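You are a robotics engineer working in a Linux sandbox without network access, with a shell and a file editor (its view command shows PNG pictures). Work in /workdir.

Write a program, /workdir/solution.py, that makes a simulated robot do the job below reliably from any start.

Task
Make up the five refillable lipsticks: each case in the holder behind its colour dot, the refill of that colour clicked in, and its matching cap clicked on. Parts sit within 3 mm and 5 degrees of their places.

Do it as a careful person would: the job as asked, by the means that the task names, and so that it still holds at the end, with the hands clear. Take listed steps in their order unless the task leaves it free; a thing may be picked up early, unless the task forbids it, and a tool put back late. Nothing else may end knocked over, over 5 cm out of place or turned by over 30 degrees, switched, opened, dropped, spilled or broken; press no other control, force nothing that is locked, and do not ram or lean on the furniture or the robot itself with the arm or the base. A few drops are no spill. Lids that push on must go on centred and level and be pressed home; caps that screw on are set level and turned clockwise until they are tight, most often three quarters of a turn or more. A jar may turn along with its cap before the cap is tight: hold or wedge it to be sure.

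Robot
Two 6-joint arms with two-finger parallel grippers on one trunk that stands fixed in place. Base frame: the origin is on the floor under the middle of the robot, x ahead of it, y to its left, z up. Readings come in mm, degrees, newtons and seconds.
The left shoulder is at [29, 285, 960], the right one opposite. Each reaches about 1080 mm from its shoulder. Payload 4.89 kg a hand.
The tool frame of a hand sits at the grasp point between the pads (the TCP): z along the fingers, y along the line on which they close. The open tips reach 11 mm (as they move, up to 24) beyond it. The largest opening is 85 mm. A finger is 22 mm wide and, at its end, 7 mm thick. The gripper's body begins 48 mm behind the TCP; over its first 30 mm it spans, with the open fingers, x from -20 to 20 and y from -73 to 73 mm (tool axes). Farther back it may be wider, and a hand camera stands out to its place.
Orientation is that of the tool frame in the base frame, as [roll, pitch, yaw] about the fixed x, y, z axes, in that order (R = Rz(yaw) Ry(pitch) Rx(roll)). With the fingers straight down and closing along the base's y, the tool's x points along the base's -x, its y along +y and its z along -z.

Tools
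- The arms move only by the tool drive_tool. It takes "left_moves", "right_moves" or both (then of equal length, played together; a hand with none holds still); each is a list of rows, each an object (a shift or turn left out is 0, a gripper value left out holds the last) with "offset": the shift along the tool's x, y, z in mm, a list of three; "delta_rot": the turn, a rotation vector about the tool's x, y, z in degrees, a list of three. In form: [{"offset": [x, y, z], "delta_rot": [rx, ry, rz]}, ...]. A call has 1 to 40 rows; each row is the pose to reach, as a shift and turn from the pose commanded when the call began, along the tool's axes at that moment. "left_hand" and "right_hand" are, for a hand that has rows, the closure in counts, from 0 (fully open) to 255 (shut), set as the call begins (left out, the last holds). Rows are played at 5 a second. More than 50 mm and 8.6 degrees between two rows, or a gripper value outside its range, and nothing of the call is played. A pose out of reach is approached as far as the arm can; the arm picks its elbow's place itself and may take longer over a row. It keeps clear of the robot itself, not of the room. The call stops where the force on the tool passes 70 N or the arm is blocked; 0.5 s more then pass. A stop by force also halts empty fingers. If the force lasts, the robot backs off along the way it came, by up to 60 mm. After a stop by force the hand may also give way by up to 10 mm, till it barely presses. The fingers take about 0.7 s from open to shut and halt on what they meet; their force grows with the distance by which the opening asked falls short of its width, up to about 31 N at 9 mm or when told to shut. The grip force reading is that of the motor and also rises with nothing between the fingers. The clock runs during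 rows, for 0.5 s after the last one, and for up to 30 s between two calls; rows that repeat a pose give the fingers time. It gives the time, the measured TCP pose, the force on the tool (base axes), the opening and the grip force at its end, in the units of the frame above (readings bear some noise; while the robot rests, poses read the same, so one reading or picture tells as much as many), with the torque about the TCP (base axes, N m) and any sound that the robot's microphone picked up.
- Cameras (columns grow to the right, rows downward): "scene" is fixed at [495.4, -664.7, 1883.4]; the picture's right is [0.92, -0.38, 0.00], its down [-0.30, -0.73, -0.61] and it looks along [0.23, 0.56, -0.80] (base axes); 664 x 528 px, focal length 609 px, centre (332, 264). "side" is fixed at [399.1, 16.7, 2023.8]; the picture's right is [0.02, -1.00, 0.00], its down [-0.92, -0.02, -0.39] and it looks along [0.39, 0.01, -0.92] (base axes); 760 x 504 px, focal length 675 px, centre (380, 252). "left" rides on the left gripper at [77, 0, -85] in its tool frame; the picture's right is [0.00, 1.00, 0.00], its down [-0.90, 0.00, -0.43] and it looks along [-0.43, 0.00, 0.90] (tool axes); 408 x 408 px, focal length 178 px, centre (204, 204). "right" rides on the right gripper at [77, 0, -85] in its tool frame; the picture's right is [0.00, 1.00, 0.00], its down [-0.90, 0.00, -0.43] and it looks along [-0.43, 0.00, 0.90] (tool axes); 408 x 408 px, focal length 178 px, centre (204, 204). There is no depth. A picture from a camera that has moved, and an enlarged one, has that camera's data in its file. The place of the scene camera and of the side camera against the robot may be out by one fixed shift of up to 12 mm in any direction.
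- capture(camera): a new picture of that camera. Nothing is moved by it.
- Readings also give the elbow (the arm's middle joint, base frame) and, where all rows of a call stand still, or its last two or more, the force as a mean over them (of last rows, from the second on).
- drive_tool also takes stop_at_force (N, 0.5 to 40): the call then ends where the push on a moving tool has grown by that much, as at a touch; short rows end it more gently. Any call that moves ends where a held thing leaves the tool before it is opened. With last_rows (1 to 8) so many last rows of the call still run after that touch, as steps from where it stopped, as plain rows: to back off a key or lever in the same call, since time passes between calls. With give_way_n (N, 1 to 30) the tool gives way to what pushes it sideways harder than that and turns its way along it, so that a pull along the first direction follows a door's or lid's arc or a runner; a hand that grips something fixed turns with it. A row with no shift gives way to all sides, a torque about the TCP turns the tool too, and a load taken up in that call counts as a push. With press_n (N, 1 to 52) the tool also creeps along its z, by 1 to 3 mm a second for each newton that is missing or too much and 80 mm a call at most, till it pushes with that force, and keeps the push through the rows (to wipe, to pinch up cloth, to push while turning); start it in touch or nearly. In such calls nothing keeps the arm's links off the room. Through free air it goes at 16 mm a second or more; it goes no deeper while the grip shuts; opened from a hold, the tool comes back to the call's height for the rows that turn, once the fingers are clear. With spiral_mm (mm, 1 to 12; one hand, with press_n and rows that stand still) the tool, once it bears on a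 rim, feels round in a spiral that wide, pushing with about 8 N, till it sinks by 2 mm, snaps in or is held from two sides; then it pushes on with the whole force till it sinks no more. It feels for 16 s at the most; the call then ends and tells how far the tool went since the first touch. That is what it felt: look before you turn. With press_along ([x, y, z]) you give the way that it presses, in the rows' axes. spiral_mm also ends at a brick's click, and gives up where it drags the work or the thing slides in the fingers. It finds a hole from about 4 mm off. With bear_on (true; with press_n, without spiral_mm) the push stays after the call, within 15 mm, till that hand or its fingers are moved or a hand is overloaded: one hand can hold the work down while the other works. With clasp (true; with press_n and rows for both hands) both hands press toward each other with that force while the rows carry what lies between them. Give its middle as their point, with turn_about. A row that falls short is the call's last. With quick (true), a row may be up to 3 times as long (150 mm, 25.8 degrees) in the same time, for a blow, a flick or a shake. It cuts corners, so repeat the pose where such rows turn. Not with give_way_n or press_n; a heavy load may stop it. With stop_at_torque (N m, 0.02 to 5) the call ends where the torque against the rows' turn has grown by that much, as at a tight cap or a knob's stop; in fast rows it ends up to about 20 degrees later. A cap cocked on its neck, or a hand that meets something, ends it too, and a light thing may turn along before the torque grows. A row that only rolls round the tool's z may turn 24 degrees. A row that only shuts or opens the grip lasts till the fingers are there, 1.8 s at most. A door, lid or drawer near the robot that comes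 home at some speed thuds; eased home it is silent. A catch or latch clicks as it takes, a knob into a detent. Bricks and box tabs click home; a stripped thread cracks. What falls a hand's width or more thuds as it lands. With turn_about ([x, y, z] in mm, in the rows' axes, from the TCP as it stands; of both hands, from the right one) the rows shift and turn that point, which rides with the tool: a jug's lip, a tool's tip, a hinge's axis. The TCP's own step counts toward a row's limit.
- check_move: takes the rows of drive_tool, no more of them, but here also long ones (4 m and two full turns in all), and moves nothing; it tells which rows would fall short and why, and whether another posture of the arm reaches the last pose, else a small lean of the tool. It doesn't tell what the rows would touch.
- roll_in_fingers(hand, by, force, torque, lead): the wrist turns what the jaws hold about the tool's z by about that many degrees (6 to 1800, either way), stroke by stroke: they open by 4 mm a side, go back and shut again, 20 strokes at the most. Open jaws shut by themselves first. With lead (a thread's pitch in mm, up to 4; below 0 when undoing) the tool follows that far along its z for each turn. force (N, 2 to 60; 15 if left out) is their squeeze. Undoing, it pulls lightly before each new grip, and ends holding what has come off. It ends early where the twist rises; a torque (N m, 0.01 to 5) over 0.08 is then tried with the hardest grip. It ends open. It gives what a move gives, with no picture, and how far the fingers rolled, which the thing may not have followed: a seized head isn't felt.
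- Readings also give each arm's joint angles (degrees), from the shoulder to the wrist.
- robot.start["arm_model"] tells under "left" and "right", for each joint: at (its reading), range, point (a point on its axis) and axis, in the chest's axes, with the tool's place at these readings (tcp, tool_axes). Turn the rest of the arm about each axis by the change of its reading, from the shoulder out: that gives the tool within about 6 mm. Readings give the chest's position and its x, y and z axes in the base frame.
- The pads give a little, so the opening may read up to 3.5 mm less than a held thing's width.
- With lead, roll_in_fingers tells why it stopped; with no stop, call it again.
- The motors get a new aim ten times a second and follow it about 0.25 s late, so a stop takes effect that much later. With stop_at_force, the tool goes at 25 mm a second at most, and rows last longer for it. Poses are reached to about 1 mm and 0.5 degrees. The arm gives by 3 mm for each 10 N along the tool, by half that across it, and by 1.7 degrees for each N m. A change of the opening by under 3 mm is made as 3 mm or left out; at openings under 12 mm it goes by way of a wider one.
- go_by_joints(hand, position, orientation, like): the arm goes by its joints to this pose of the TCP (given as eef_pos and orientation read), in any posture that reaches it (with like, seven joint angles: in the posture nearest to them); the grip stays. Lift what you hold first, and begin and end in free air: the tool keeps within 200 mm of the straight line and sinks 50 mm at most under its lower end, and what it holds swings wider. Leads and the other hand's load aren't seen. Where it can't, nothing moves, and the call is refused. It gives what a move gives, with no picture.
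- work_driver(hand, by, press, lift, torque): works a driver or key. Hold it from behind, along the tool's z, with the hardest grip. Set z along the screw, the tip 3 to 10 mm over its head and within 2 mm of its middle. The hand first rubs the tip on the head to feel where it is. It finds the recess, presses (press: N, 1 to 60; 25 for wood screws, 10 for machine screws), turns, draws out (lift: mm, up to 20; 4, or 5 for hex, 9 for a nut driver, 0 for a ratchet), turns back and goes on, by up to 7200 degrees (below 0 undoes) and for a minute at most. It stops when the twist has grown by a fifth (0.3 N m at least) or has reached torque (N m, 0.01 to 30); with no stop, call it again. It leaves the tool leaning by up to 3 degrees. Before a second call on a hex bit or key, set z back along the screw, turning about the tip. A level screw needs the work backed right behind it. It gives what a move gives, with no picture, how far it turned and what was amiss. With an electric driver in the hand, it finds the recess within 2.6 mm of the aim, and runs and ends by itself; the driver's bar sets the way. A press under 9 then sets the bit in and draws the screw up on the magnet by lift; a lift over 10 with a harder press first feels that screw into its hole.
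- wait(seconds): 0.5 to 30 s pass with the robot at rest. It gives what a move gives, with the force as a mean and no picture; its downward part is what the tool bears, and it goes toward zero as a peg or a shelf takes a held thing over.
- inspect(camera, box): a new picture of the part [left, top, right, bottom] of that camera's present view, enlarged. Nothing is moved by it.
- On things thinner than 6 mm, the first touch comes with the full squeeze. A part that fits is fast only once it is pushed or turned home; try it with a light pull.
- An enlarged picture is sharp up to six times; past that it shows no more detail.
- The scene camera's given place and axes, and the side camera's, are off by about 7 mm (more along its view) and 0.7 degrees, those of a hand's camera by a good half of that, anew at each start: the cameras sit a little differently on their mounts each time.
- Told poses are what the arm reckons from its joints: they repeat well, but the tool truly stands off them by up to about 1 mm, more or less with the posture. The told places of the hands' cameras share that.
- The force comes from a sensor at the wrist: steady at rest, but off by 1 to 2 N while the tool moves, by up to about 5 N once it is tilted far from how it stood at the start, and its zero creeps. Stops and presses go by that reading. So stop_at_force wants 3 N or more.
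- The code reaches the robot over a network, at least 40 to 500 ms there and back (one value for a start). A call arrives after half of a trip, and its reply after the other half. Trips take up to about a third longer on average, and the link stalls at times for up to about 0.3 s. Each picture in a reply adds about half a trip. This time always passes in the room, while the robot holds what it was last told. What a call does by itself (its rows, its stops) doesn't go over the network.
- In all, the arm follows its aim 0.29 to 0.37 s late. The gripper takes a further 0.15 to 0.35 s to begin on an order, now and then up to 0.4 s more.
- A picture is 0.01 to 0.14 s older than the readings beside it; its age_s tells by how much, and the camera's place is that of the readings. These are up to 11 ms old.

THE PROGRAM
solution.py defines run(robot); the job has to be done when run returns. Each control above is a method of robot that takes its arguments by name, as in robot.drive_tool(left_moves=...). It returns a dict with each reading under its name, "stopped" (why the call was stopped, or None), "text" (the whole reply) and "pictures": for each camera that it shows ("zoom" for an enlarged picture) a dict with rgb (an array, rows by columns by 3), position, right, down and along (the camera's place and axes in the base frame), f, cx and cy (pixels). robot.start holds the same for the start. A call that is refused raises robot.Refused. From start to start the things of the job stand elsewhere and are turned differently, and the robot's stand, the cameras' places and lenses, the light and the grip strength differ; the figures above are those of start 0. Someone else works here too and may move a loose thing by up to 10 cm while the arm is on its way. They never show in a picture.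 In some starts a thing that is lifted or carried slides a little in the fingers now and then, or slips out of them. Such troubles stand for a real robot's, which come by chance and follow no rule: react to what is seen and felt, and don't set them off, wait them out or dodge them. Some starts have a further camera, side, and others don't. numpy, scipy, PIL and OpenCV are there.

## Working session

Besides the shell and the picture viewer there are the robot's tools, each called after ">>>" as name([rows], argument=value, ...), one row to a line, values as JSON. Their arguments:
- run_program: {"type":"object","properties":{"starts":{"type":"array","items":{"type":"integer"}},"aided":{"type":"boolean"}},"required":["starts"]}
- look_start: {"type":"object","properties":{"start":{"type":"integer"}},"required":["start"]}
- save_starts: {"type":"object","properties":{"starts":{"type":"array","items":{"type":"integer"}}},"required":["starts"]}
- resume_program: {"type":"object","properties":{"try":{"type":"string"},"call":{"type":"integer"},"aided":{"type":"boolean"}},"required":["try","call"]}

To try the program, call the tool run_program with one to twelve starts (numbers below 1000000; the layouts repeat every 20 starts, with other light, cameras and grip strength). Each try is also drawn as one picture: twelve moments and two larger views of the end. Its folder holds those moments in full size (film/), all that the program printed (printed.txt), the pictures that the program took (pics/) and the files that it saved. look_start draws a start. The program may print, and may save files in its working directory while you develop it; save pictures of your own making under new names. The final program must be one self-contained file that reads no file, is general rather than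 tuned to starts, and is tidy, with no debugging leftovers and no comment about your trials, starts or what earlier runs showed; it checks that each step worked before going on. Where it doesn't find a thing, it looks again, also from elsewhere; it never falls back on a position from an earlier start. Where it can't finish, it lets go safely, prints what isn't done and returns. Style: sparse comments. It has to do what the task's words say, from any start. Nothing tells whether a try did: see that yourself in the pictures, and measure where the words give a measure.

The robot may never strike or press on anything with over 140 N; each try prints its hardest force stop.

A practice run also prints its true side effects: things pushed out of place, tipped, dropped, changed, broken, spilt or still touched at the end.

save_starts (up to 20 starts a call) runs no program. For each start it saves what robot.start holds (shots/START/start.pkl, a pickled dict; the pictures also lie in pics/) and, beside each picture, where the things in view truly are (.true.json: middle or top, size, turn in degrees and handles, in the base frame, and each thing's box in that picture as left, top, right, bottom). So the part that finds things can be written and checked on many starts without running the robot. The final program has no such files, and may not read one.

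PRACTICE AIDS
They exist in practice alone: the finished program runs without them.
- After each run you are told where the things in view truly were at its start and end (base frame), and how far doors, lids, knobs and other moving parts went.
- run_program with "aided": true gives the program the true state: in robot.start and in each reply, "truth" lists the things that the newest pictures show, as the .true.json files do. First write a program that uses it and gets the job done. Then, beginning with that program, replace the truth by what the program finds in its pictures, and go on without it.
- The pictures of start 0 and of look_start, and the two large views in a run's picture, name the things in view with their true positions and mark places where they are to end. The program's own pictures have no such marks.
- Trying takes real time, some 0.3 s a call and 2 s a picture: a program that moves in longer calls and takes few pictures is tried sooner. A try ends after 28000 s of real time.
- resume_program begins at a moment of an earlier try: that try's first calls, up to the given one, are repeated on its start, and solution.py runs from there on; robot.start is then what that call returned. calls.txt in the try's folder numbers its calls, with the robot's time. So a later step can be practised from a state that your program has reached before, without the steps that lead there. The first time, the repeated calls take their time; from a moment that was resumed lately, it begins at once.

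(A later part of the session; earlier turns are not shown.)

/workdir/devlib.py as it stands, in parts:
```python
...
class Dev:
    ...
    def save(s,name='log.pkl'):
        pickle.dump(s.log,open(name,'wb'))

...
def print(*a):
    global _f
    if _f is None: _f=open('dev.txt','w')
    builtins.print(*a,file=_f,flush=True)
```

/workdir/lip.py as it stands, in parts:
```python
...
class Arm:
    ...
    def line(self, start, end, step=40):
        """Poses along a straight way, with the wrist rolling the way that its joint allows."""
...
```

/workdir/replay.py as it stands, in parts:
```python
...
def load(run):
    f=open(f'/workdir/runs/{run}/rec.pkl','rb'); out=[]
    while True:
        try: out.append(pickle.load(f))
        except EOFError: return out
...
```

>>> run_program(starts=[1000,1001,1002,1003,1004,1005,1006,1007,1008,1009,1010,1011])

```text
start 1000: the program ran to its end; ended at 541 s after 280 calls; force stops 0; side effects: none; picture: runs/023_start1000/film.png
truly, at the start (base frame, mm): red lipstick case middle [767.0, 207.0, 786.0], turned -102.0 degrees; pink lipstick case middle [767.0, 99.0, 786.0], turned -95.0 degrees; orange lipstick case middle [767.0, 315.0, 786.0], turned -88.0 degrees; purple lipstick case middle [776.0, 146.0, 786.0], turned 11.0 degrees; brown lipstick case middle [767.0, 261.0, 786.0], turned -74.0 degrees; red lipstick refill middle [785.0, -373.0, 801.0], turned -90.0 degrees; pink lipstick refill middle [829.0, -229.0, 801.0], turned -90.0 degrees; orange lipstick refill middle [829.0, -421.0, 801.0], turned -90.0 degrees; purple lipstick refill middle [829.0, -325.0, 801.0], turned -90.0 degrees; brown lipstick refill middle [785.0, -277.0, 801.0], turned -90.0 degrees; red lipstick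 cap middle [847.0, 99.0, 794.0], turned -80.0 degrees; pink lipstick cap middle [847.0, 261.0, 794.0], turned -86.0 degrees; orange lipstick cap middle [847.0, 153.0, 794.0], turned -92.0 degrees; purple lipstick cap middle [851.0, 300.0, 780.0], turned -138.0 degrees; brown lipstick cap middle [847.0, 207.0, 794.0], turned -104.0 degrees; lipstick kit board middle [807.0, -60.0, 773.0], turned -90.0 degrees
truly, at the end (base frame, mm): red lipstick case middle [813.0, 32.0, 798.0], turned -90.0 degrees; pink lipstick case middle [813.0, -14.0, 798.0], turned -90.0 degrees; orange lipstick case middle [813.0, -60.0, 798.0], turned -90.0 degrees; purple lipstick case middle [813.0, -106.0, 798.0], turned 0.0 degrees; brown lipstick case middle [813.0, -152.0, 798.0], turned -90.0 degrees; red lipstick refill middle [813.0, 32.0, 826.0], turned -90.0 degrees; pink lipstick refill middle [813.0, -14.0, 826.0], turned -90.0 degrees; orange lipstick refill middle [813.0, -60.0, 826.0], turned -90.0 degrees; purple lipstick refill middle [813.0, -106.0, 826.0], turned -90.0 degrees; brown lipstick refill middle [813.0, -152.0, 826.0], turned -90.0 degrees; red lipstick cap middle [813.0, 32.0, 841.0], turned -90.0 degrees; pink lipstick cap middle [813.0, -14.0, 841.0], turned -90.0 degrees; orange lipstick cap middle [813.0, -60.0, 841.0], turned -90.0 degrees; purple lipstick cap middle [813.0, -106.0, 841.0], turned -180.0 degrees; brown lipstick cap middle [813.0, -152.0, 841.0], turned -90.0 degrees; clear plastic bag middle [606.0, 652.0, 773.0]
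All five lipsticks are made up.

start 1001: the program ran to its end; ended at 556 s after 277 calls; force stops 0; side effects: none; picture: runs/023_start1001/film.png
truly, at the start (base frame, mm): red lipstick case middle [717.0, 307.0, 786.0], turned -102.0 degrees; pink lipstick case middle [717.0, 199.0, 786.0], turned -95.0 degrees; orange lipstick case middle [717.0, 415.0, 786.0], turned -88.0 degrees; purple lipstick case middle [717.0, 253.0, 786.0], turned -81.0 degrees; brown lipstick case middle [717.0, 361.0, 786.0], turned -74.0 degrees; red lipstick refill middle [735.0, -273.0, 801.0], turned -90.0 degrees; pink lipstick refill middle [779.0, -129.0, 801.0], turned -90.0 degrees; orange lipstick refill middle [779.0, -321.0, 801.0], turned -90.0 degrees; purple lipstick refill middle [779.0, -225.0, 801.0], turned -90.0 degrees; brown lipstick refill middle [735.0, -177.0, 801.0], turned -90.0 degrees; red lipstick cap middle [797.0, 199.0, 794.0], turned -80.0 degrees; pink lipstick cap middle [797.0, 361.0, 794.0], turned -86.0 degrees; orange lipstick cap middle [797.0, 253.0, 794.0], turned -92.0 degrees; purple lipstick cap middle [797.0, 415.0, 794.0], turned -98.0 degrees; brown lipstick cap middle [797.0, 307.0, 794.0], turned -104.0 degrees; side hook middle [924.0, 275.0, 815.0], turned 108.0 degrees
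truly, at the end (base frame, mm): red lipstick case middle [763.0, 132.0, 798.0], turned -90.0 degrees; pink lipstick case middle [762.0, 86.0, 798.0], turned -90.0 degrees; orange lipstick case middle [763.0, 40.0, 798.0], turned -90.0 degrees; purple lipstick case middle [762.0, -7.0, 798.0], turned -90.0 degrees; brown lipstick case middle [763.0, -53.0, 798.0], turned -90.0 degrees; red lipstick refill middle [763.0, 132.0, 826.0], turned -91.0 degrees; pink lipstick refill middle [762.0, 86.0, 826.0], turned -90.0 degrees; orange lipstick refill middle [763.0, 40.0, 826.0], turned -90.0 degrees; purple lipstick refill middle [762.0, -7.0, 826.0], turned -90.0 degrees; brown lipstick refill middle [763.0, -53.0, 826.0], turned -91.0 degrees; red lipstick cap middle [763.0, 132.0, 841.0], turned -90.0 degrees; pink lipstick cap middle [762.0, 86.0, 841.0], turned -90.0 degrees; orange lipstick cap middle [763.0, 40.0, 841.0], turned -90.0 degrees; purple lipstick cap middle [762.0, -7.0, 841.0], turned -90.0 degrees; brown lipstick cap middle [763.0, -53.0, 841.0], turned -90.0 degrees; clear plastic bag middle [556.0, 752.0, 773.0]
Trouble: the purple case was not gripped
All five lipsticks are made up.

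start 1002: the program ran to its end; ended at 522 s after 266 calls; force stops 0; side effects: none; picture: runs/023_start1002/film.png
truly, at the start (base frame, mm): red lipstick case middle [767.0, 257.0, 786.0], turned -102.0 degrees; pink lipstick case middle [767.0, 149.0, 786.0], turned -95.0 degrees; orange lipstick case middle [767.0, 365.0, 786.0], turned -88.0 degrees; purple lipstick case middle [767.0, 203.0, 786.0], turned -81.0 degrees; brown lipstick case middle [780.0, 300.0, 786.0], turned 92.0 degrees; red lipstick refill middle [785.0, -323.0, 801.0], turned -90.0 degrees; pink lipstick refill middle [829.0, -179.0, 801.0], turned -90.0 degrees; orange lipstick refill middle [829.0, -371.0, 801.0], turned -90.0 degrees; purple lipstick refill middle [829.0, -275.0, 801.0], turned -90.0 degrees; brown lipstick refill middle [785.0, -227.0, 801.0], turned -90.0 degrees; red lipstick cap middle [847.0, 149.0, 794.0], turned -80.0 degrees; pink lipstick cap middle [847.0, 311.0, 794.0], turned -86.0 degrees; orange lipstick cap middle [847.0, 203.0, 794.0], turned -92.0 degrees; purple lipstick cap middle [847.0, 365.0, 794.0], turned -98.0 degrees; brown lipstick cap middle [847.0, 257.0, 794.0], turned -104.0 degrees; side hook middle [974.0, 225.0, 815.0], turned 108.0 degrees
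truly, at the end (base frame, mm): red lipstick case middle [813.0, 82.0, 798.0], turned -180.0 degrees; pink lipstick case middle [813.0, 36.0, 798.0], turned -90.0 degrees; orange lipstick case middle [813.0, -11.0, 798.0], turned -90.0 degrees; purple lipstick case middle [813.0, -56.0, 798.0], turned -90.0 degrees; brown lipstick case middle [813.0, -103.0, 798.0], turned 90.0 degrees; red lipstick refill middle [813.0, 82.0, 826.0], turned -90.0 degrees; pink lipstick refill middle [813.0, 36.0, 826.0], turned -90.0 degrees; orange lipstick refill middle [813.0, -11.0, 826.0], turned -90.0 degrees; purple lipstick refill middle [813.0, -56.0, 826.0], turned -90.0 degrees; brown lipstick refill middle [813.0, -103.0, 826.0], turned -90.0 degrees; red lipstick cap middle [813.0, 82.0, 841.0], turned -90.0 degrees; pink lipstick cap middle [813.0, 36.0, 841.0], turned -90.0 degrees; orange lipstick cap middle [813.0, -11.0, 841.0], turned -90.0 degrees; purple lipstick cap middle [813.0, -56.0, 841.0], turned -90.0 degrees; brown lipstick cap middle [813.0, -103.0, 841.0], turned -90.0 degrees; clear plastic bag middle [606.0, 702.0, 773.0]
All five lipsticks are made up.

start 1003: the program ran to its end; ended at 667 s after 329 calls; force stops 0; side effects: none; picture: runs/023_start1003/film.png
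truly, at the start (base frame, mm): red lipstick case middle [767.0, 207.0, 786.0], turned -102.0 degrees; pink lipstick case middle [764.0, 86.0, 786.0], turned 6.0 degrees; orange lipstick case middle [767.0, 315.0, 786.0], turned -88.0 degrees; purple lipstick case middle [753.0, 168.0, 786.0], turned 86.0 degrees; brown lipstick case middle [767.0, 261.0, 786.0], turned -74.0 degrees; red lipstick refill middle [785.0, -373.0, 801.0], turned -90.0 degrees; pink lipstick refill middle [829.0, -229.0, 801.0], turned -90.0 degrees; orange lipstick refill middle [829.0, -421.0, 801.0], turned -90.0 degrees; purple lipstick refill middle [829.0, -325.0, 801.0], turned -90.0 degrees; brown lipstick refill middle [785.0, -277.0, 801.0], turned -90.0 degrees; red lipstick cap middle [847.0, 99.0, 794.0], turned -80.0 degrees; pink lipstick cap middle [847.0, 261.0, 794.0], turned -86.0 degrees; orange lipstick cap middle [847.0, 153.0, 794.0], turned -92.0 degrees; purple lipstick cap middle [833.0, 320.0, 780.0], turned 150.0 degrees; brown lipstick cap middle [847.0, 207.0, 794.0], turned -104.0 degrees; lipstick kit board middle [807.0, -60.0, 773.0], turned -90.0 degrees
truly, at the end (base frame, mm): red lipstick case middle [814.0, 31.0, 798.0], turned -180.0 degrees; pink lipstick case middle [814.0, -14.0, 798.0], turned 91.0 degrees; orange lipstick case middle [814.0, -61.0, 798.0], turned -90.0 degrees; purple lipstick case middle [815.0, -107.0, 798.0], turned 90.0 degrees; brown lipstick case middle [815.0, -152.0, 798.0], turned -90.0 degrees; red lipstick refill middle [814.0, 31.0, 826.0], turned -90.0 degrees; pink lipstick refill middle [814.0, -14.0, 826.0], turned -90.0 degrees; orange lipstick refill middle [814.0, -61.0, 826.0], turned -91.0 degrees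; purple lipstick refill middle [815.0, -107.0, 826.0], turned -90.0 degrees; brown lipstick refill middle [815.0, -152.0, 826.0], turned -90.0 degrees; red lipstick cap middle [814.0, 31.0, 841.0], turned -90.0 degrees; pink lipstick cap middle [814.0, -14.0, 841.0], turned -90.0 degrees; orange lipstick cap middle [814.0, -61.0, 841.0], turned -90.0 degrees; purple lipstick cap middle [815.0, -107.0, 841.0], turned -180.0 degrees; brown lipstick cap middle [815.0, -152.0, 841.0], turned -90.0 degrees; clear plastic bag middle [606.0, 652.0, 773.0]
Trouble: the brown case did not go in
All five lipsticks are made up.

start 1004: the program ran to its end; ended at 566 s after 292 calls; force stops 0; side effects: none; picture: runs/023_start1004/film.png
truly, at the start (base frame, mm): red lipstick case middle [817.0, 207.0, 786.0], turned -102.0 degrees; pink lipstick case middle [817.0, 99.0, 786.0], turned -95.0 degrees; orange lipstick case middle [817.0, 315.0, 786.0], turned -88.0 degrees; purple lipstick case middle [817.0, 153.0, 786.0], turned -81.0 degrees; brown lipstick case middle [817.0, 261.0, 786.0], turned -74.0 degrees; red lipstick refill middle [835.0, -373.0, 801.0], turned -90.0 degrees; pink lipstick refill middle [879.0, -229.0, 801.0], turned -90.0 degrees; orange lipstick refill middle [879.0, -421.0, 801.0], turned -90.0 degrees; purple lipstick refill middle [879.0, -325.0, 801.0], turned -90.0 degrees; brown lipstick refill middle [835.0, -277.0, 801.0], turned -90.0 degrees; red lipstick cap middle [897.0, 99.0, 794.0], turned -80.0 degrees; pink lipstick cap middle [897.0, 261.0, 794.0], turned -86.0 degrees; orange lipstick cap middle [897.0, 153.0, 794.0], turned -92.0 degrees; purple lipstick cap middle [897.0, 315.0, 794.0],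 turned -98.0 degrees; brown lipstick cap middle [897.0, 207.0, 794.0], turned -104.0 degrees
truly, at the end (base frame, mm): red lipstick case middle [863.0, 32.0, 798.0], turned -90.0 degrees; pink lipstick case middle [863.0, -14.0, 798.0], turned -90.0 degrees; orange lipstick case middle [863.0, -60.0, 798.0], turned -90.0 degrees; purple lipstick case middle [863.0, -107.0, 798.0], turned -90.0 degrees; brown lipstick case middle [863.0, -152.0, 798.0], turned -90.0 degrees; red lipstick refill middle [863.0, 32.0, 826.0], turned -89.0 degrees; pink lipstick refill middle [863.0, -14.0, 826.0], turned -90.0 degrees; orange lipstick refill middle [863.0, -60.0, 826.0], turned -90.0 degrees; purple lipstick refill middle [863.0, -107.0, 826.0], turned -91.0 degrees; brown lipstick refill middle [863.0, -152.0, 826.0], turned -90.0 degrees; red lipstick cap middle [863.0, 32.0, 841.0], turned -90.0 degrees; pink lipstick cap middle [863.0, -14.0, 841.0], turned -90.0 degrees; orange lipstick cap middle [863.0, -60.0, 841.0], turned -91.0 degrees; purple lipstick cap middle [863.0, -107.0, 841.0], turned -90.0 degrees; brown lipstick cap middle [863.0, -152.0, 841.0], turned -90.0 degrees; clear plastic bag middle [656.0, 652.0, 773.0]
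All five lipsticks are made up.

start 1005: the program ran to its end; ended at 655 s after 301 calls; force stops 0; side effects: none; picture: runs/023_start1005/film.png
truly, at the start (base frame, mm): red lipstick case middle [814.0, 220.0, 786.0], turned -1.0 degrees; pink lipstick case middle [817.0, 99.0, 786.0], turned -95.0 degrees; orange lipstick case middle [817.0, 315.0, 786.0], turned -88.0 degrees; purple lipstick case middle [817.0, 153.0, 786.0], turned -81.0 degrees; brown lipstick case middle [817.0, 261.0, 786.0], turned -74.0 degrees; red lipstick refill middle [835.0, -373.0, 801.0], turned -90.0 degrees; pink lipstick refill middle [879.0, -229.0, 801.0], turned -90.0 degrees; orange lipstick refill middle [879.0, -421.0, 801.0], turned -90.0 degrees; purple lipstick refill middle [879.0, -325.0, 801.0], turned -90.0 degrees; brown lipstick refill middle [835.0, -277.0, 801.0], turned -90.0 degrees; red lipstick cap middle [897.0, 99.0, 794.0], turned -80.0 degrees; pink lipstick cap middle [897.0, 261.0, 794.0], turned -86.0 degrees; orange lipstick cap middle [897.0, 153.0, 794.0], turned -92.0 degrees; purple lipstick cap middle [897.0, 315.0, 794.0], turned -98.0 degrees; brown lipstick cap middle [897.0, 207.0, 794.0], turned -104.0 degrees; lipstick kit board middle [857.0, -60.0, 773.0], turned -90.0 degrees
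truly, at the end (base frame, mm): red lipstick case middle [863.0, 32.0, 798.0], turned 0.0 degrees; pink lipstick case middle [863.0, -15.0, 798.0], turned -90.0 degrees; orange lipstick case middle [863.0, -60.0, 798.0], turned -90.0 degrees; purple lipstick case middle [863.0, -107.0, 798.0], turned -90.0 degrees; brown lipstick case middle [863.0, -152.0, 798.0], turned -91.0 degrees; red lipstick refill middle [863.0, 32.0, 826.0], turned -90.0 degrees; pink lipstick refill middle [863.0, -15.0, 826.0], turned -90.0 degrees; orange lipstick refill middle [863.0, -60.0, 826.0], turned -90.0 degrees; purple lipstick refill middle [863.0, -107.0, 826.0], turned -90.0 degrees; brown lipstick refill middle [863.0, -152.0, 826.0], turned -90.0 degrees; red lipstick cap middle [863.0, 32.0, 841.0], turned -90.0 degrees; pink lipstick cap middle [863.0, -15.0, 841.0], turned -90.0 degrees; orange lipstick cap middle [863.0, -60.0, 841.0], turned -90.0 degrees; purple lipstick cap middle [863.0, -107.0, 841.0], turned -90.0 degrees; brown lipstick cap middle [863.0, -152.0, 841.0], turned -90.0 degrees; clear plastic bag middle [656.0, 652.0, 773.0]
Trouble: the red case is no longer where it was
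All five lipsticks are made up.

start 1006: the program ran to its end; ended at 513 s after 276 calls; force stops 0; side effects: none; picture: runs/023_start1006/film.png
truly, at the start (base frame, mm): red lipstick case middle [767.0, 357.0, 786.0], turned -102.0 degrees; pink lipstick case middle [767.0, 249.0, 786.0], turned -95.0 degrees; orange lipstick case middle [767.0, 465.0, 786.0], turned -88.0 degrees; purple lipstick case middle [767.0, 303.0, 786.0], turned -81.0 degrees; brown lipstick case middle [767.0, 411.0, 786.0], turned -74.0 degrees; red lipstick refill middle [785.0, -223.0, 801.0], turned -90.0 degrees; pink lipstick refill middle [829.0, -79.0, 801.0], turned -90.0 degrees; orange lipstick refill middle [829.0, -271.0, 801.0], turned -90.0 degrees; purple lipstick refill middle [829.0, -175.0, 801.0], turned -90.0 degrees; brown lipstick refill middle [785.0, -127.0, 801.0], turned -90.0 degrees; red lipstick cap middle [847.0, 249.0, 794.0], turned -80.0 degrees; pink lipstick cap middle [847.0, 411.0, 794.0], turned -86.0 degrees; orange lipstick cap middle [847.0, 303.0, 794.0], turned -92.0 degrees; purple lipstick cap middle [828.0, 452.0, 780.0], turned -168.0 degrees; brown lipstick cap middle [847.0, 357.0, 794.0], turned -104.0 degrees; lipstick kit board middle [807.0, 90.0, 773.0], turned -90.0 degrees
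truly, at the end (base frame, mm): red lipstick case middle [813.0, 182.0, 798.0], turned -90.0 degrees; pink lipstick case middle [813.0, 136.0, 798.0], turned -90.0 degrees; orange lipstick case middle [813.0, 89.0, 798.0], turned -90.0 degrees; purple lipstick case middle [813.0, 43.0, 798.0], turned -90.0 degrees; brown lipstick case middle [813.0, -3.0, 798.0], turned -90.0 degrees; red lipstick refill middle [813.0, 182.0, 826.0], turned -90.0 degrees; pink lipstick refill middle [813.0, 136.0, 826.0], turned -90.0 degrees; orange lipstick refill middle [813.0, 89.0, 826.0], turned -90.0 degrees; purple lipstick refill middle [813.0, 43.0, 826.0], turned -89.0 degrees; brown lipstick refill middle [813.0, -3.0, 826.0], turned -88.0 degrees; red lipstick cap middle [813.0, 182.0, 841.0], turned -90.0 degrees; pink lipstick cap middle [813.0, 136.0, 841.0], turned -90.0 degrees; orange lipstick cap middle [813.0, 89.0, 841.0], turned -90.0 degrees; purple lipstick cap middle [813.0, 43.0, 841.0], turned -180.0 degrees; brown lipstick cap middle [813.0, -3.0, 841.0], turned -90.0 degrees
All five lipsticks are made up.

start 1007: the program ran to its end; ended at 641 s after 304 calls; force stops 0; side effects: none; picture: runs/023_start1007/film.png
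truly, at the start (base frame, mm): red lipstick case middle [817.0, 257.0, 786.0], turned -102.0 degrees; pink lipstick case middle [817.0, 149.0, 786.0], turned -95.0 degrees; orange lipstick case middle [817.0, 365.0, 786.0], turned -88.0 degrees; purple lipstick case middle [803.0, 190.0, 786.0], turned -32.0 degrees; brown lipstick case middle [817.0, 311.0, 786.0], turned -74.0 degrees; red lipstick refill middle [835.0, -323.0, 801.0], turned -90.0 degrees; pink lipstick refill middle [879.0, -179.0, 801.0], turned -90.0 degrees; orange lipstick refill middle [879.0, -371.0, 801.0], turned -90.0 degrees; purple lipstick refill middle [879.0, -275.0, 801.0], turned -90.0 degrees; brown lipstick refill middle [835.0, -227.0, 801.0], turned -90.0 degrees; red lipstick cap middle [897.0, 149.0, 794.0], turned -80.0 degrees; pink lipstick cap middle [897.0, 311.0, 794.0], turned -86.0 degrees; orange lipstick cap middle [897.0, 203.0, 794.0], turned -92.0 degrees; purple lipstick cap middle [883.0, 354.0, 780.0], turned -147.0 degrees; brown lipstick cap middle [891.0, 262.0, 780.0], turned -170.0 degrees
truly, at the end (base frame, mm): red lipstick case middle [863.0, 81.0, 798.0], turned -90.0 degrees; pink lipstick case middle [863.0, 35.0, 798.0], turned 0.0 degrees; orange lipstick case middle [863.0, -11.0, 798.0], turned -90.0 degrees; purple lipstick case middle [863.0, -56.0, 798.0], turned 0.0 degrees; brown lipstick case middle [863.0, -102.0, 798.0], turned -90.0 degrees; red lipstick refill middle [863.0, 81.0, 826.0], turned -90.0 degrees; pink lipstick refill middle [863.0, 35.0, 826.0], turned -90.0 degrees; orange lipstick refill middle [863.0, -11.0, 826.0], turned -89.0 degrees; purple lipstick refill middle [863.0, -56.0, 826.0], turned -90.0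 degrees; brown lipstick refill middle [863.0, -102.0, 826.0], turned -90.0 degrees; red lipstick cap middle [863.0, 81.0, 841.0], turned -90.0 degrees; pink lipstick cap middle [863.0, 35.0, 841.0], turned 0.0 degrees; orange lipstick cap middle [863.0, -11.0, 841.0], turned -90.0 degrees; purple lipstick cap middle [863.0, -56.0, 841.0], turned 90.0 degrees; brown lipstick cap middle [863.0, -102.0, 841.0], turned 180.0 degrees; clear plastic bag middle [656.0, 702.0, 773.0]
All five lipsticks are made up.

start 1008: the program ran to its end; ended at 584 s after 286 calls; force stops 0; side effects: none; picture: runs/023_start1008/film.png
truly, at the start (base frame, mm): red lipstick case middle [717.0, 207.0, 786.0], turned -102.0 degrees; pink lipstick case middle [717.0, 99.0, 786.0], turned -95.0 degrees; orange lipstick case middle [717.0, 315.0, 786.0], turned -88.0 degrees; purple lipstick case middle [717.0, 153.0, 786.0], turned -81.0 degrees; brown lipstick case middle [717.0, 261.0, 786.0], turned -74.0 degrees; red lipstick refill middle [735.0, -373.0, 801.0], turned -90.0 degrees; pink lipstick refill middle [779.0, -229.0, 801.0], turned -90.0 degrees; orange lipstick refill middle [779.0, -421.0, 801.0], turned -90.0 degrees; purple lipstick refill middle [779.0, -325.0, 801.0], turned -90.0 degrees; brown lipstick refill middle [735.0, -277.0, 801.0], turned -90.0 degrees; red lipstick cap middle [797.0, 99.0, 794.0], turned -80.0 degrees; pink lipstick cap middle [797.0, 261.0, 794.0], turned -86.0 degrees; orange lipstick cap middle [797.0, 153.0, 794.0], turned -92.0 degrees; purple lipstick cap middle [797.0, 315.0, 794.0], turned -98.0 degrees; brown lipstick cap middle [777.0, 221.0, 780.0], turned -169.0 degrees; side hook middle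 [924.0, 175.0, 815.0], turned 108.0 degrees
truly, at the end (base frame, mm): red lipstick case middle [759.0, 1.0, 798.0], turned -89.0 degrees; pink lipstick case middle [760.0, -45.0, 798.0], turned -89.0 degrees; orange lipstick case middle [761.0, -91.0, 798.0], turned -89.0 degrees; purple lipstick case middle [761.0, -137.0, 798.0], turned -88.0 degrees; brown lipstick case middle [763.0, -183.0, 798.0], turned -88.0 degrees; red lipstick refill middle [759.0, 1.0, 826.0], turned -89.0 degrees; pink lipstick refill middle [760.0, -45.0, 826.0], turned -89.0 degrees; orange lipstick refill middle [761.0, -91.0, 826.0], turned -89.0 degrees; purple lipstick refill middle [761.0, -137.0, 826.0], turned -89.0 degrees; brown lipstick refill middle [763.0, -183.0, 826.0], turned -88.0 degrees; red lipstick cap middle [759.0, 1.0, 841.0], turned -89.0 degrees; pink lipstick cap middle [760.0, -45.0, 841.0], turned -89.0 degrees; orange lipstick cap middle [761.0, -91.0, 841.0], turned -89.0 degrees; purple lipstick cap middle [761.0, -137.0, 841.0], turned -88.0 degrees; brown lipstick cap middle [763.0, -183.0, 841.0], turned -179.0 degrees; clear plastic bag middle [556.0, 652.0, 773.0]
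All five lipsticks are made up.

start 1009: the program ran to its end; ended at 621 s after 318 calls; force stops 0; side effects: none; picture: runs/023_start1009/film.png
truly, at the start (base frame, mm): red lipstick case middle [808.0, 208.0, 786.0], turned -48.0 degrees; pink lipstick case middle [817.0, 99.0, 786.0], turned -95.0 degrees; orange lipstick case middle [817.0, 315.0, 786.0], turned -88.0 degrees; purple lipstick case middle [817.0, 153.0, 786.0], turned -81.0 degrees; brown lipstick case middle [817.0, 261.0, 786.0], turned -74.0 degrees; red lipstick refill middle [835.0, -373.0, 801.0], turned -90.0 degrees; pink lipstick refill middle [879.0, -229.0, 801.0], turned -90.0 degrees; orange lipstick refill middle [879.0, -421.0, 801.0], turned -90.0 degrees; purple lipstick refill middle [879.0, -325.0, 801.0], turned -90.0 degrees; brown lipstick refill middle [835.0, -277.0, 801.0], turned -90.0 degrees; red lipstick cap middle [897.0, 99.0, 794.0], turned -80.0 degrees; pink lipstick cap middle [888.0, 254.0, 780.0], turned -140.0 degrees; orange lipstick cap middle [897.0, 153.0, 794.0], turned -92.0 degrees; purple lipstick cap middle [902.0, 326.0, 780.0], turned 106.0 degrees; brown lipstick cap middle [897.0, 207.0, 794.0], turned -104.0 degrees; lipstick kit board middle [857.0, -60.0, 773.0], turned -90.0 degrees
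truly, at the end (base frame, mm): red lipstick case middle [862.0, 31.0, 798.0], turned 0.0 degrees; pink lipstick case middle [863.0, -14.0, 798.0], turned -90.0 degrees; orange lipstick case middle [863.0, -60.0, 798.0], turned -90.0 degrees; purple lipstick case middle [863.0, -106.0, 798.0], turned -90.0 degrees; brown lipstick case middle [863.0, -152.0, 798.0], turned -90.0 degrees; red lipstick refill middle [862.0, 31.0, 826.0], turned -90.0 degrees; pink lipstick refill middle [863.0, -14.0, 826.0], turned -90.0 degrees; orange lipstick refill middle [863.0, -60.0, 826.0], turned -89.0 degrees; purple lipstick refill middle [863.0, -106.0, 826.0], turned -91.0 degrees; brown lipstick refill middle [863.0, -152.0, 826.0], turned -90.0 degrees; red lipstick cap middle [862.0, 31.0, 841.0], turned -90.0 degrees; pink lipstick cap middle [863.0, -14.0, 841.0], turned 90.0 degrees; orange lipstick cap middle [863.0, -60.0, 841.0], turned -90.0 degrees; purple lipstick cap middle [863.0, -106.0, 841.0], turned -180.0 degrees; brown lipstick cap middle [863.0, -152.0, 841.0], turned -90.0 degrees; clear plastic bag middle [656.0, 652.0, 773.0]
All five lipsticks are made up.

start 1010: the program ran to its end; ended at 704 s after 346 calls; force stops 0; side effects: none; picture: runs/023_start1010/film.png
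truly, at the start (base frame, mm): red lipstick case middle [837.0, 151.0, 786.0], turned 12.0 degrees; pink lipstick case middle [817.0, 49.0, 786.0], turned -95.0 degrees; orange lipstick case middle [817.0, 265.0, 786.0], turned -88.0 degrees; purple lipstick case middle [817.0, 103.0, 786.0], turned -81.0 degrees; brown lipstick case middle [817.0, 211.0, 786.0], turned -74.0 degrees; red lipstick refill middle [835.0, -423.0, 801.0], turned -90.0 degrees; pink lipstick refill middle [879.0, -279.0, 801.0], turned -90.0 degrees; orange lipstick refill middle [879.0, -471.0, 801.0], turned -90.0 degrees; purple lipstick refill middle [879.0, -375.0, 801.0], turned -90.0 degrees; brown lipstick refill middle [835.0, -327.0, 801.0], turned -90.0 degrees; red lipstick cap middle [897.0, 49.0, 794.0], turned -80.0 degrees; pink lipstick cap middle [902.0, 224.0, 780.0], turned -168.0 degrees; orange lipstick cap middle [912.0, 106.0, 780.0], turned -162.0 degrees; purple lipstick cap middle [897.0, 265.0, 794.0], turned -98.0 degrees; brown lipstick cap middle [897.0, 157.0, 794.0], turned -104.0 degrees
truly, at the end (base frame, mm): red lipstick case middle [863.0, -19.0, 798.0], turned 0.0 degrees; pink lipstick case middle [863.0, -64.0, 798.0], turned -90.0 degrees; orange lipstick case middle [863.0, -110.0, 798.0], turned -91.0 degrees; purple lipstick case middle [863.0, -156.0, 798.0], turned -90.0 degrees; brown lipstick case middle [863.0, -202.0, 798.0], turned -90.0 degrees; red lipstick refill middle [863.0, -19.0, 826.0], turned -90.0 degrees; pink lipstick refill middle [863.0, -64.0, 826.0], turned -90.0 degrees; orange lipstick refill middle [863.0, -110.0, 826.0], turned -90.0 degrees; purple lipstick refill middle [863.0, -156.0, 826.0], turned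 -89.0 degrees; brown lipstick refill middle [863.0, -202.0, 826.0], turned -90.0 degrees; red lipstick cap middle [863.0, -19.0, 841.0], turned -90.0 degrees; pink lipstick cap middle [863.0, -64.0, 841.0], turned 90.0 degrees; orange lipstick cap middle [863.0, -110.0, 841.0], turned 180.0 degrees; purple lipstick cap middle [863.0, -156.0, 841.0], turned -90.0 degrees; brown lipstick cap middle [863.0, -202.0, 841.0], turned -90.0 degrees; clear plastic bag middle [656.0, 602.0, 773.0]
All five lipsticks are made up.

start 1011: the program ran to its end; ended at 573 s after 306 calls; force stops 0; side effects: none; picture: runs/023_start1011/film.png
truly, at the start (base frame, mm): red lipstick case middle [725.0, 161.0, 786.0], turned 8.0 degrees; pink lipstick case middle [717.0, 49.0, 786.0], turned -95.0 degrees; orange lipstick case middle [717.0, 265.0, 786.0], turned -88.0 degrees; purple lipstick case middle [717.0, 103.0, 786.0], turned -81.0 degrees; brown lipstick case middle [717.0, 211.0, 786.0], turned -74.0 degrees; red lipstick refill middle [735.0, -423.0, 801.0], turned -90.0 degrees; pink lipstick refill middle [779.0, -279.0, 801.0], turned -90.0 degrees; orange lipstick refill middle [779.0, -471.0, 801.0], turned -90.0 degrees; purple lipstick refill middle [779.0, -375.0, 801.0], turned -90.0 degrees; brown lipstick refill middle [735.0, -327.0, 801.0], turned -90.0 degrees; red lipstick cap middle [797.0, 49.0, 794.0], turned -80.0 degrees; pink lipstick cap middle [797.0, 211.0, 794.0], turned -86.0 degrees; orange lipstick cap middle [816.0, 93.0, 780.0], turned -154.0 degrees; purple lipstick cap middle [797.0, 265.0, 794.0], turned -98.0 degrees; brown lipstick cap middle [797.0, 157.0, 794.0], turned -104.0 degrees; lipstick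 kit board middle [757.0, -110.0, 773.0], turned -90.0 degrees
truly, at the end (base frame, mm): red lipstick case middle [763.0, -18.0, 798.0], turned 0.0 degrees; pink lipstick case middle [763.0, -64.0, 798.0], turned -90.0 degrees; orange lipstick case middle [763.0, -110.0, 798.0], turned -90.0 degrees; purple lipstick case middle [763.0, -156.0, 798.0], turned -90.0 degrees; brown lipstick case middle [763.0, -203.0, 798.0], turned -90.0 degrees; red lipstick refill middle [763.0, -18.0, 826.0], turned -89.0 degrees; pink lipstick refill middle [763.0, -64.0, 826.0], turned -91.0 degrees; orange lipstick refill middle [763.0, -110.0, 826.0], turned -90.0 degrees; purple lipstick refill middle [763.0, -156.0, 826.0], turned -90.0 degrees; brown lipstick refill middle [763.0, -203.0, 826.0], turned -89.0 degrees; red lipstick cap middle [763.0, -18.0, 841.0], turned -90.0 degrees; pink lipstick cap middle [763.0, -64.0, 841.0], turned -90.0 degrees; orange lipstick cap middle [763.0, -110.0, 841.0], turned 180.0 degrees; purple lipstick cap middle [763.0, -156.0, 841.0], turned -90.0 degrees; brown lipstick cap middle [763.0, -203.0, 841.0], turned 179.0 degrees; clear plastic bag middle [556.0, 602.0, 773.0]
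Trouble: the pink case left the fingers
All five lipsticks are made up.
```

```bash
cd /workdir; ls runs/023_start1008 | head; ls runs/023_start1008/pics | wc -l; ls runs/023_start1008/pics | head -8; head -c 1500 runs/023_start1008/calls.txt; ls runs/023_start1008/film
```

```text
calls.txt
film
film.png
pics
printed.txt
solution.py
154
000_left.json
000_left.png
000_right.json
000_right.png
000_scene.json
000_scene.png
000_side.json
000_side.png
1 4.7 s drive_tool
2 6.7 s drive_tool
3 9.8 s drive_tool
4 10.0 s inspect
5 11.9 s drive_tool
6 12.1 s inspect
7 14.5 s drive_tool
8 14.6 s inspect
9 17.5 s drive_tool
10 17.7 s inspect
11 20.8 s drive_tool
12 21.0 s inspect
13 23.3 s drive_tool
14 23.5 s inspect
15 28.6 s drive_tool
16 28.8 s inspect
17 31.9 s drive_tool
18 32.0 s inspect
19 35.8 s drive_tool
20 39.2 s drive_tool
21 39.4 s inspect
22 41.7 s drive_tool
23 41.9 s inspect
24 44.8 s drive_tool
25 45.0 s inspect
26 48.1 s drive_tool
27 48.2 s inspect
28 50.6 s drive_tool
29 50.7 s inspect
30 55.9 s drive_tool
31 56.1 s inspect
32 59.2 s drive_tool
33 59.4 s inspect
34 63.7 s drive_tool
35 66.4 s drive_tool
36 66.5 s inspect
37 69.3 s drive_tool
38 69.5 s inspect
39 72.2 s drive_tool
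40 72.4 s inspect
41 84.2 s drive_tool
42 87.0 s drive_tool
43 87.1 s inspect
44 89.9 s drive_tool
45 90.0 s inspect
46 92.8 s drive_tool
47 93.0 s inspect
48 98.4 s drive_tool
49 98.6 s inspect
50 100.0 s drive_tool
51 105.5 s drive_tool
52 107.1 s drive_tool
53 108.4 s drive_tool
54 111.9 s drive_tool
55 112.0 s inspect
56 113.6 s drive_tool
57 117.2 s drive_tool
58 118.7 s drive_tool
59 120.6 s drive_tool
60 122.0 s drive_tool
61 122.2 s inspect
62 123.9 s drive_tool
63 124.1 s inspect
64 125.4 s drive_tool
65 130.9 s drive_tool
66 132.4 s drive_tool
67 133.6 s drive_tool
68 136.7 s drive_tool
69 136.9 s inspect
70 138.4 s drive_tool
71 142.1 s drive_tool
72 143.6 s drive_tool
73 145.5 s drive_tool
74 146.9 s drive_tool
75 147.1 s 00_0s.png
01_23s.png
02_48s.png
03_84s.png
04_112s.png
05_142s.png
06_193s.png
07_243s.png
08_310s.png
09_386s.png
10_480s.png
11_584s.png
```

View /workdir/runs/023_start1008/film.png

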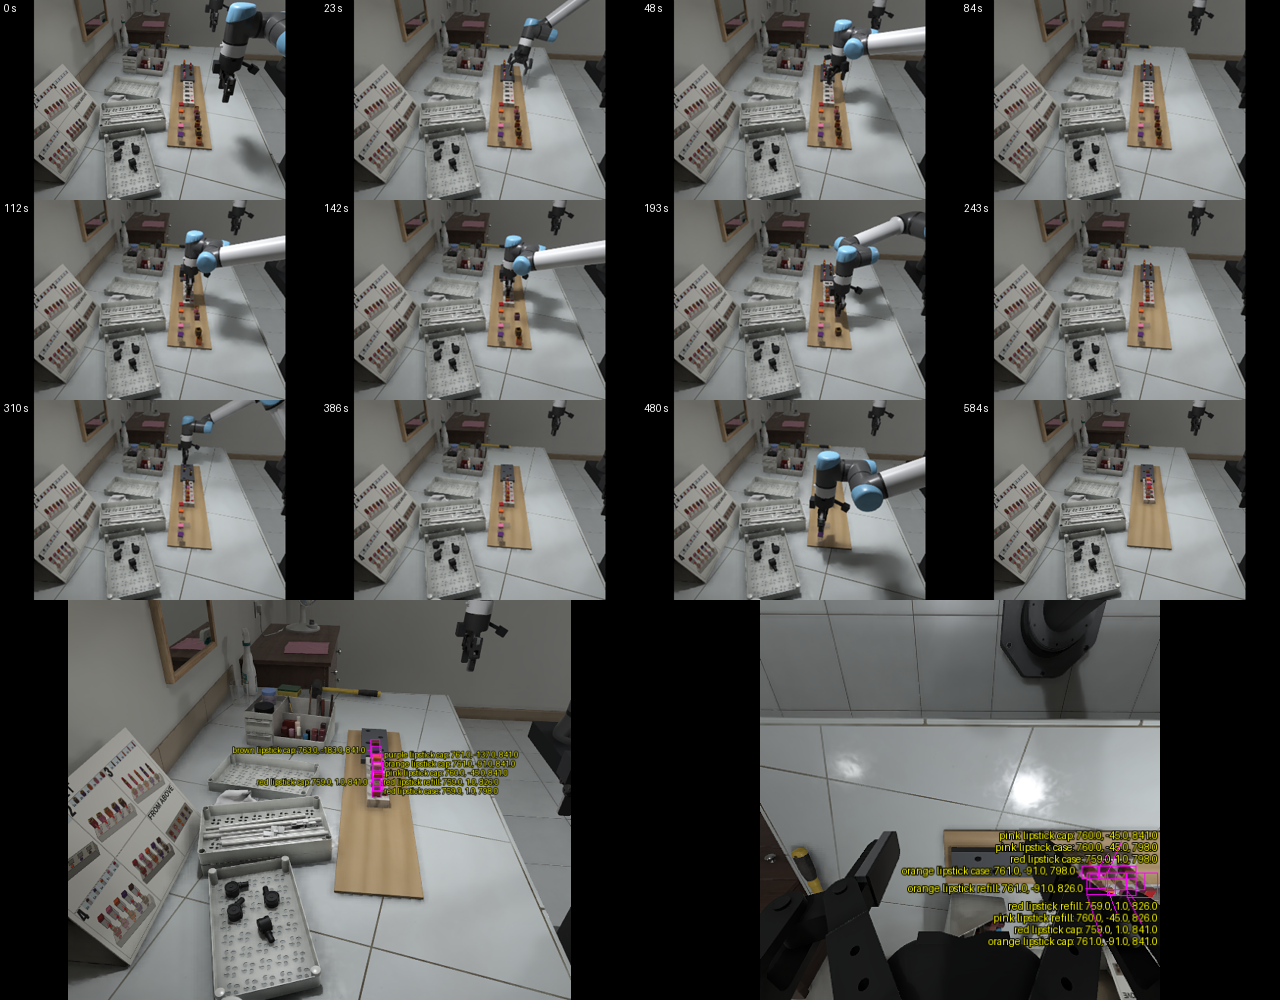

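```bash
cd /workdir && cat runs/023_start1008/pics/020_*.json | head -c 700; echo; ls runs/023_start1008/pics/*.png | sed 's/.*\///' | tr '\n' ' '; cat crop.py; sed -n '1,400p' runs/023_start1008/calls.txt | awk '{printf "%s:%s%s ", $1, int($2), substr($4,1,1)}' | cut -c1-2600
```

```text
000_left.png 000_right.png 000_scene.png 000_side.png 005_zoom.png 008_zoom.png 010_zoom.png 013_zoom.png 015_zoom.png 018_zoom.png 021_zoom.png 023_zoom.png 027_zoom.png 030_zoom.png 032_zoom.png 035_zoom.png 037_zoom.png 040_zoom.png 042_zoom.png 046_zoom.png 049_zoom.png 051_zoom.png 055_zoom.png 058_zoom.png 060_zoom.png 063_zoom.png 071_zoom.png 078_zoom.png 080_zoom.png 088_zoom.png 095_zoom.png 098_zoom.png 105_zoom.png 112_zoom.png 116_zoom.png 123_zoom.png 130_zoom.png 133_zoom.png 141_zoom.png 147_zoom.png 151_zoom.png 158_zoom.png 164_zoom.png 167_zoom.png 173_zoom.png 180_zoom.png 182_zoom.png 189_zoom.png 196_zoom.png 198_zoom.png 205_zoom.png 211_zoom.png 213_zoom.png 220_zoom.png 226_zoom.png 230_zoom.png 236_zoom.png 243_zoom.png 245_zoom.png 252_zoom.png 258_zoom.png 260_zoom.png 267_zoom.png 273_zoom.png 276_zoom.png 282_zoom.png 289_zoom.png 291_zoom.png 297_zoom.png 305_zoom.png 311_zoom.png 313_zoom.png 315_zoom.png 317_zoom.png 324_zoom.png 326_zoom.png 328_zoom.png from dbg import *
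import snap, lip
def crop(v, c, r=60, out=300, items=()):
    im = draw(v, items, 2) if items else cv2.resize(v.raw, None, fx=2, fy=2)
    p, d = v.project(np.array(c, float)); h = 2 * r * v.f / d
    M = np.array([[out / 2 / h, 0, out / 2 - 2 * p[0] * out / 2 / h], [0, out / 2 / h, out / 2 - 2 * p[1] * out / 2 / h]])
    return cv2.warpAffine(im, M, (out, out), flags=cv2.INTER_AREA)
CASES = [('015_start12', 3, 'brown lipstick case'), ('015_start16', 3, 'purple lipstick case'), ('015_start18', 4, 'pink lipstick case'), ('015_start18', 19, 'brown lipstick refill')]
if __name__ == '__main__':
    ims = []
    for run, k, n in CASES:
        e = snap.stream(f'runs/{run}/stock.pkl')[k]
        ims += [crop(snap.view_in(lip, d), e['truth'][n]['centre']) for d in e['views']]
        print(e['views'][0]['raw'].shape, e['views'][0]['f'])
    sheet(ims, 3)
1:4d 2:6d 3:9d 4:10i 5:11d 6:12i 7:14d 8:14i 9:17d 10:17i 11:20d 12:21i 13:23d 14:23i 15:28d 16:28i 17:31d 18:32i 19:35d 20:39d 21:39i 22:41d 23:41i 24:44d 25:45i 26:48d 27:48i 28:50d 29:50i 30:55d 31:56i 32:59d 33:59i 34:63d 35:66d 36:66i 37:69d 38:69i 39:72d 40:72i 41:84d 42:87d 43:87i 44:89d 45:90i 46:92d 47:93i 48:98d 49:98i 50:100d 51:105d 52:107d 53:108d 54:111d 55:112i 56:113d 57:117d 58:118d 59:120d 60:122d 61:122i 62:123d 63:124i 64:125d 65:130d 66:132d 67:133d 68:136d 69:136i 70:138d 71:142d 72:143d 73:145d 74:146d 75:147i 76:149d 77:150i 78:151d 79:156d 80:158d 81:159d 82:164d 83:164i 84:166d 85:170d 86:171d 87:173d 88:174d 89:175i 90:178d 91:182d 92:183i 93:184d 94:189d 95:191d 96:192d 97:196d 98:196i 99:198d 100:201d 101:203d 102:205d 103:207d 104:207i 105:210d 106:213d 107:213i 108:215d 109:220d 110:222d 111:223d 112:228d 113:228i 114:230d 115:233d 116:234d 117:236d 118:238d 119:238i 120:242d 121:245d 122:245i 123:246d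 124:252d 125:253d 126:255d 127:260d 128:260i 129:261d 130:266d 131:268d 132:270d 133:271d 134:272i 135:274d 136:275i 137:276d 138:281d 139:283d 140:284d 141:287d 142:288i 143:289d 144:294d 145:296d 146:298d 147:299d 148:300i 149:303d 150:303i 151:304d 152:310d 153:311d 154:313d 155:318d 156:318i 157:319d 158:324d 159:325d 160:328d 161:329d 162:329i 163:332d 164:332i 165:333d 166:339d 167:341d 168:342d 169:345d 170:345i 171:347d 172:351d 173:353d 174:355d 175:356d 176:356i 177:358d 178:359i 179:360d 180:365d 181:367d 182:368d 183:370d 184:371i 185:372d 186:377d 187:378d 188:381d 189:382d 190:382i 191:386d 192:389d 193:389i 194:391d 195:396d 196:398d 197:399d 198:401d 199:402i 200:403d 201:409d 202:411d 203:414d 204:415d 205:415i 206:418d 207:418i 208:419d 209:425d 210:427d 211:428d 212:432d 213:433i 214:434d 215:441d 216:443d 217:444d 218:446d 219:446i 220:449d 221:449i 222:450d 223:456d 224:457d 225:458d 226:462d 227:463i 228:464d 229:470d 230:472d 231:474d 232:476d 233:476i 234:480d 235:480i 236:481d 237:487d 238:488d 239:490d 240:495d 241:495i 242:497d 243:501d 244:504d 245:506d 246:507d 247:507i 248:511d 249:511i 250:512d 251:518d 252:519d 253:520d 254:522d 255:522i 256:526d 257:528d 258:530d 259:531d 260:535d 261:538d 262:538i 263:540d 264:545d 265:547d 266:548d 267:551d 268:552i 269:554d 270:554i 271:557d 272:557i 273:560d 274:560i 275:562d 276:568d 277:570d 278:572d 279:574d 280:574i 281:576d 282:576i 283:578d 284:578i 285:580d 286:583d cat: 'runs/023_start1008/pics/020_*.json': No such file or directory
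```

```bash
cd /workdir && cat > t20.py <<'EOF'
"""top-down warps of a run's zoom pictures"""
import json, sys, glob, numpy as np, cv2
from PIL import Image
run=sys.argv[1]; cx,cy,hx,hy,z=map(float,sys.argv[2:7]); ims=[]
for n in sys.argv[7].split(','):
    f=glob.glob(f'runs/{run}/pics/{int(n):03d}_zoom.png')[0]; d=json.load(open(f[:-3]+'json')); im=np.array(Image.open(f).convert('RGB'))
    X,Y=np.meshgrid(np.arange(cx+hx,cx-hx,-1.),np.arange(cy+hy,cy-hy,-1.),indexing='ij')
    P=np.dstack([X,Y,X*0+z])-d['position']; w=P@d['along']
    g=lambda *k: next(d[q] for q in k if q in d)
    o=cv2.remap(im,(g('cx')+g('f')*(P@d['right'])/w).astype('f4'),(g('cy')+g('f')*(P@d['down'])/w).astype('f4'),cv2.INTER_LINEAR)
    for y in range(-100,101,100): cv2.line(o,(int(hy+y),0),(int(hy+y),12),(0,255,0))
    cv2.putText(o,n,(2,14),0,.5,(255,255,0)); ims.append(o)
while len(ims)%3: ims.append(ims[0]*0)
Image.fromarray(np.vstack([np.hstack(ims[k:k+3]) for k in range(0,len(ims),3)])).save('v/a.png')
EOF
cat runs/023_start1008/pics/005_zoom.json | tr -d ' \n' | cut -c1-400; python3 t20.py 023_start1008 757 -60 60 200 796 5,8,21,23,40,49,63,71,80,88,98,105,123,141,158,173,189,243,324
```

```text
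{"position":[560.6,-57.6,1046.8],"right":[0.0009,1.0,0.001],"down":[0.6391,-0.0013,0.7692],"along":[0.7692,-0.0,-0.6391],"f":222.1,"cx":205.9,"cy":254.5,"age_s":0.053}
```

View /workdir/v/a.png

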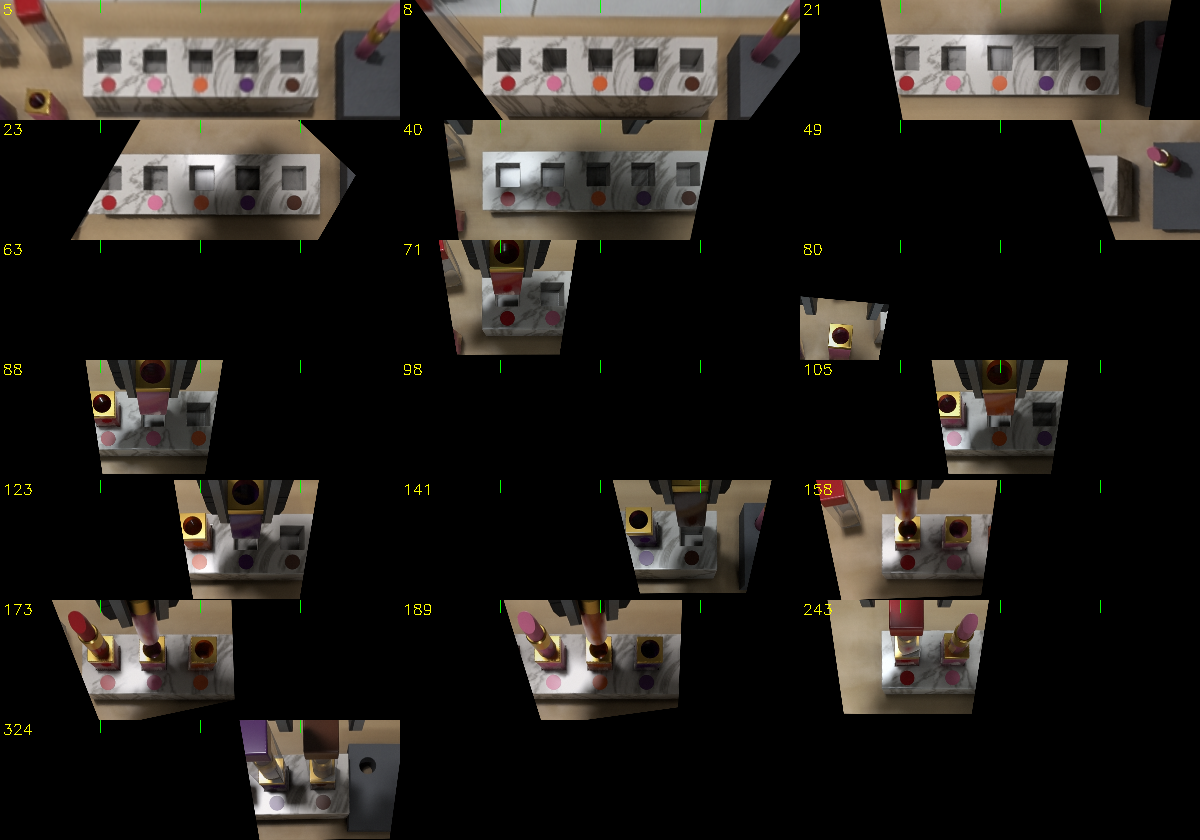

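```bash
cd /workdir && python3 t20.py 023_start1008 757 -60 70 200 796 243,252,258,267,273,282,289,297,305,311,313,315,317,324,326,328; for n in 282 289 291 297 305 311 313 315 317 324; do python3 -c "
import json;d=json.load(open('runs/023_start1008/pics/${n}_zoom.json'));print($n,d['position'],d['along'])"; done
```

```text
282 [685.9, -106.6, 1013.3] [0.4309, 0.0015, -0.9023]
289 [685.9, -106.3, 1001.9] [0.4316, -0.0, -0.902]
291 [774.6, 220.6, 968.0] [-0.1684, -0.0132, -0.9857]
297 [772.7, 219.9, 1018.6] [-0.1593, -0.0084, -0.9872]
305 [614.8, -90.1, 954.6] [0.4291, 0.0004, -0.9033]
311 [683.7, -152.9, 1012.7] [0.4298, 0.0051, -0.9029]
313 [568.7, -58.2, 1033.7] [0.769, -0.0015, -0.6393]
315 [580.8, -179.4, 1065.1] [0.632, 0.4436, -0.6355]
317 [683.3, -185.0, 1012.2] [0.4334, 0.0069, -0.9012]
324 [684.3, -184.8, 992.5] [0.4255, 0.0095, -0.9049]
```

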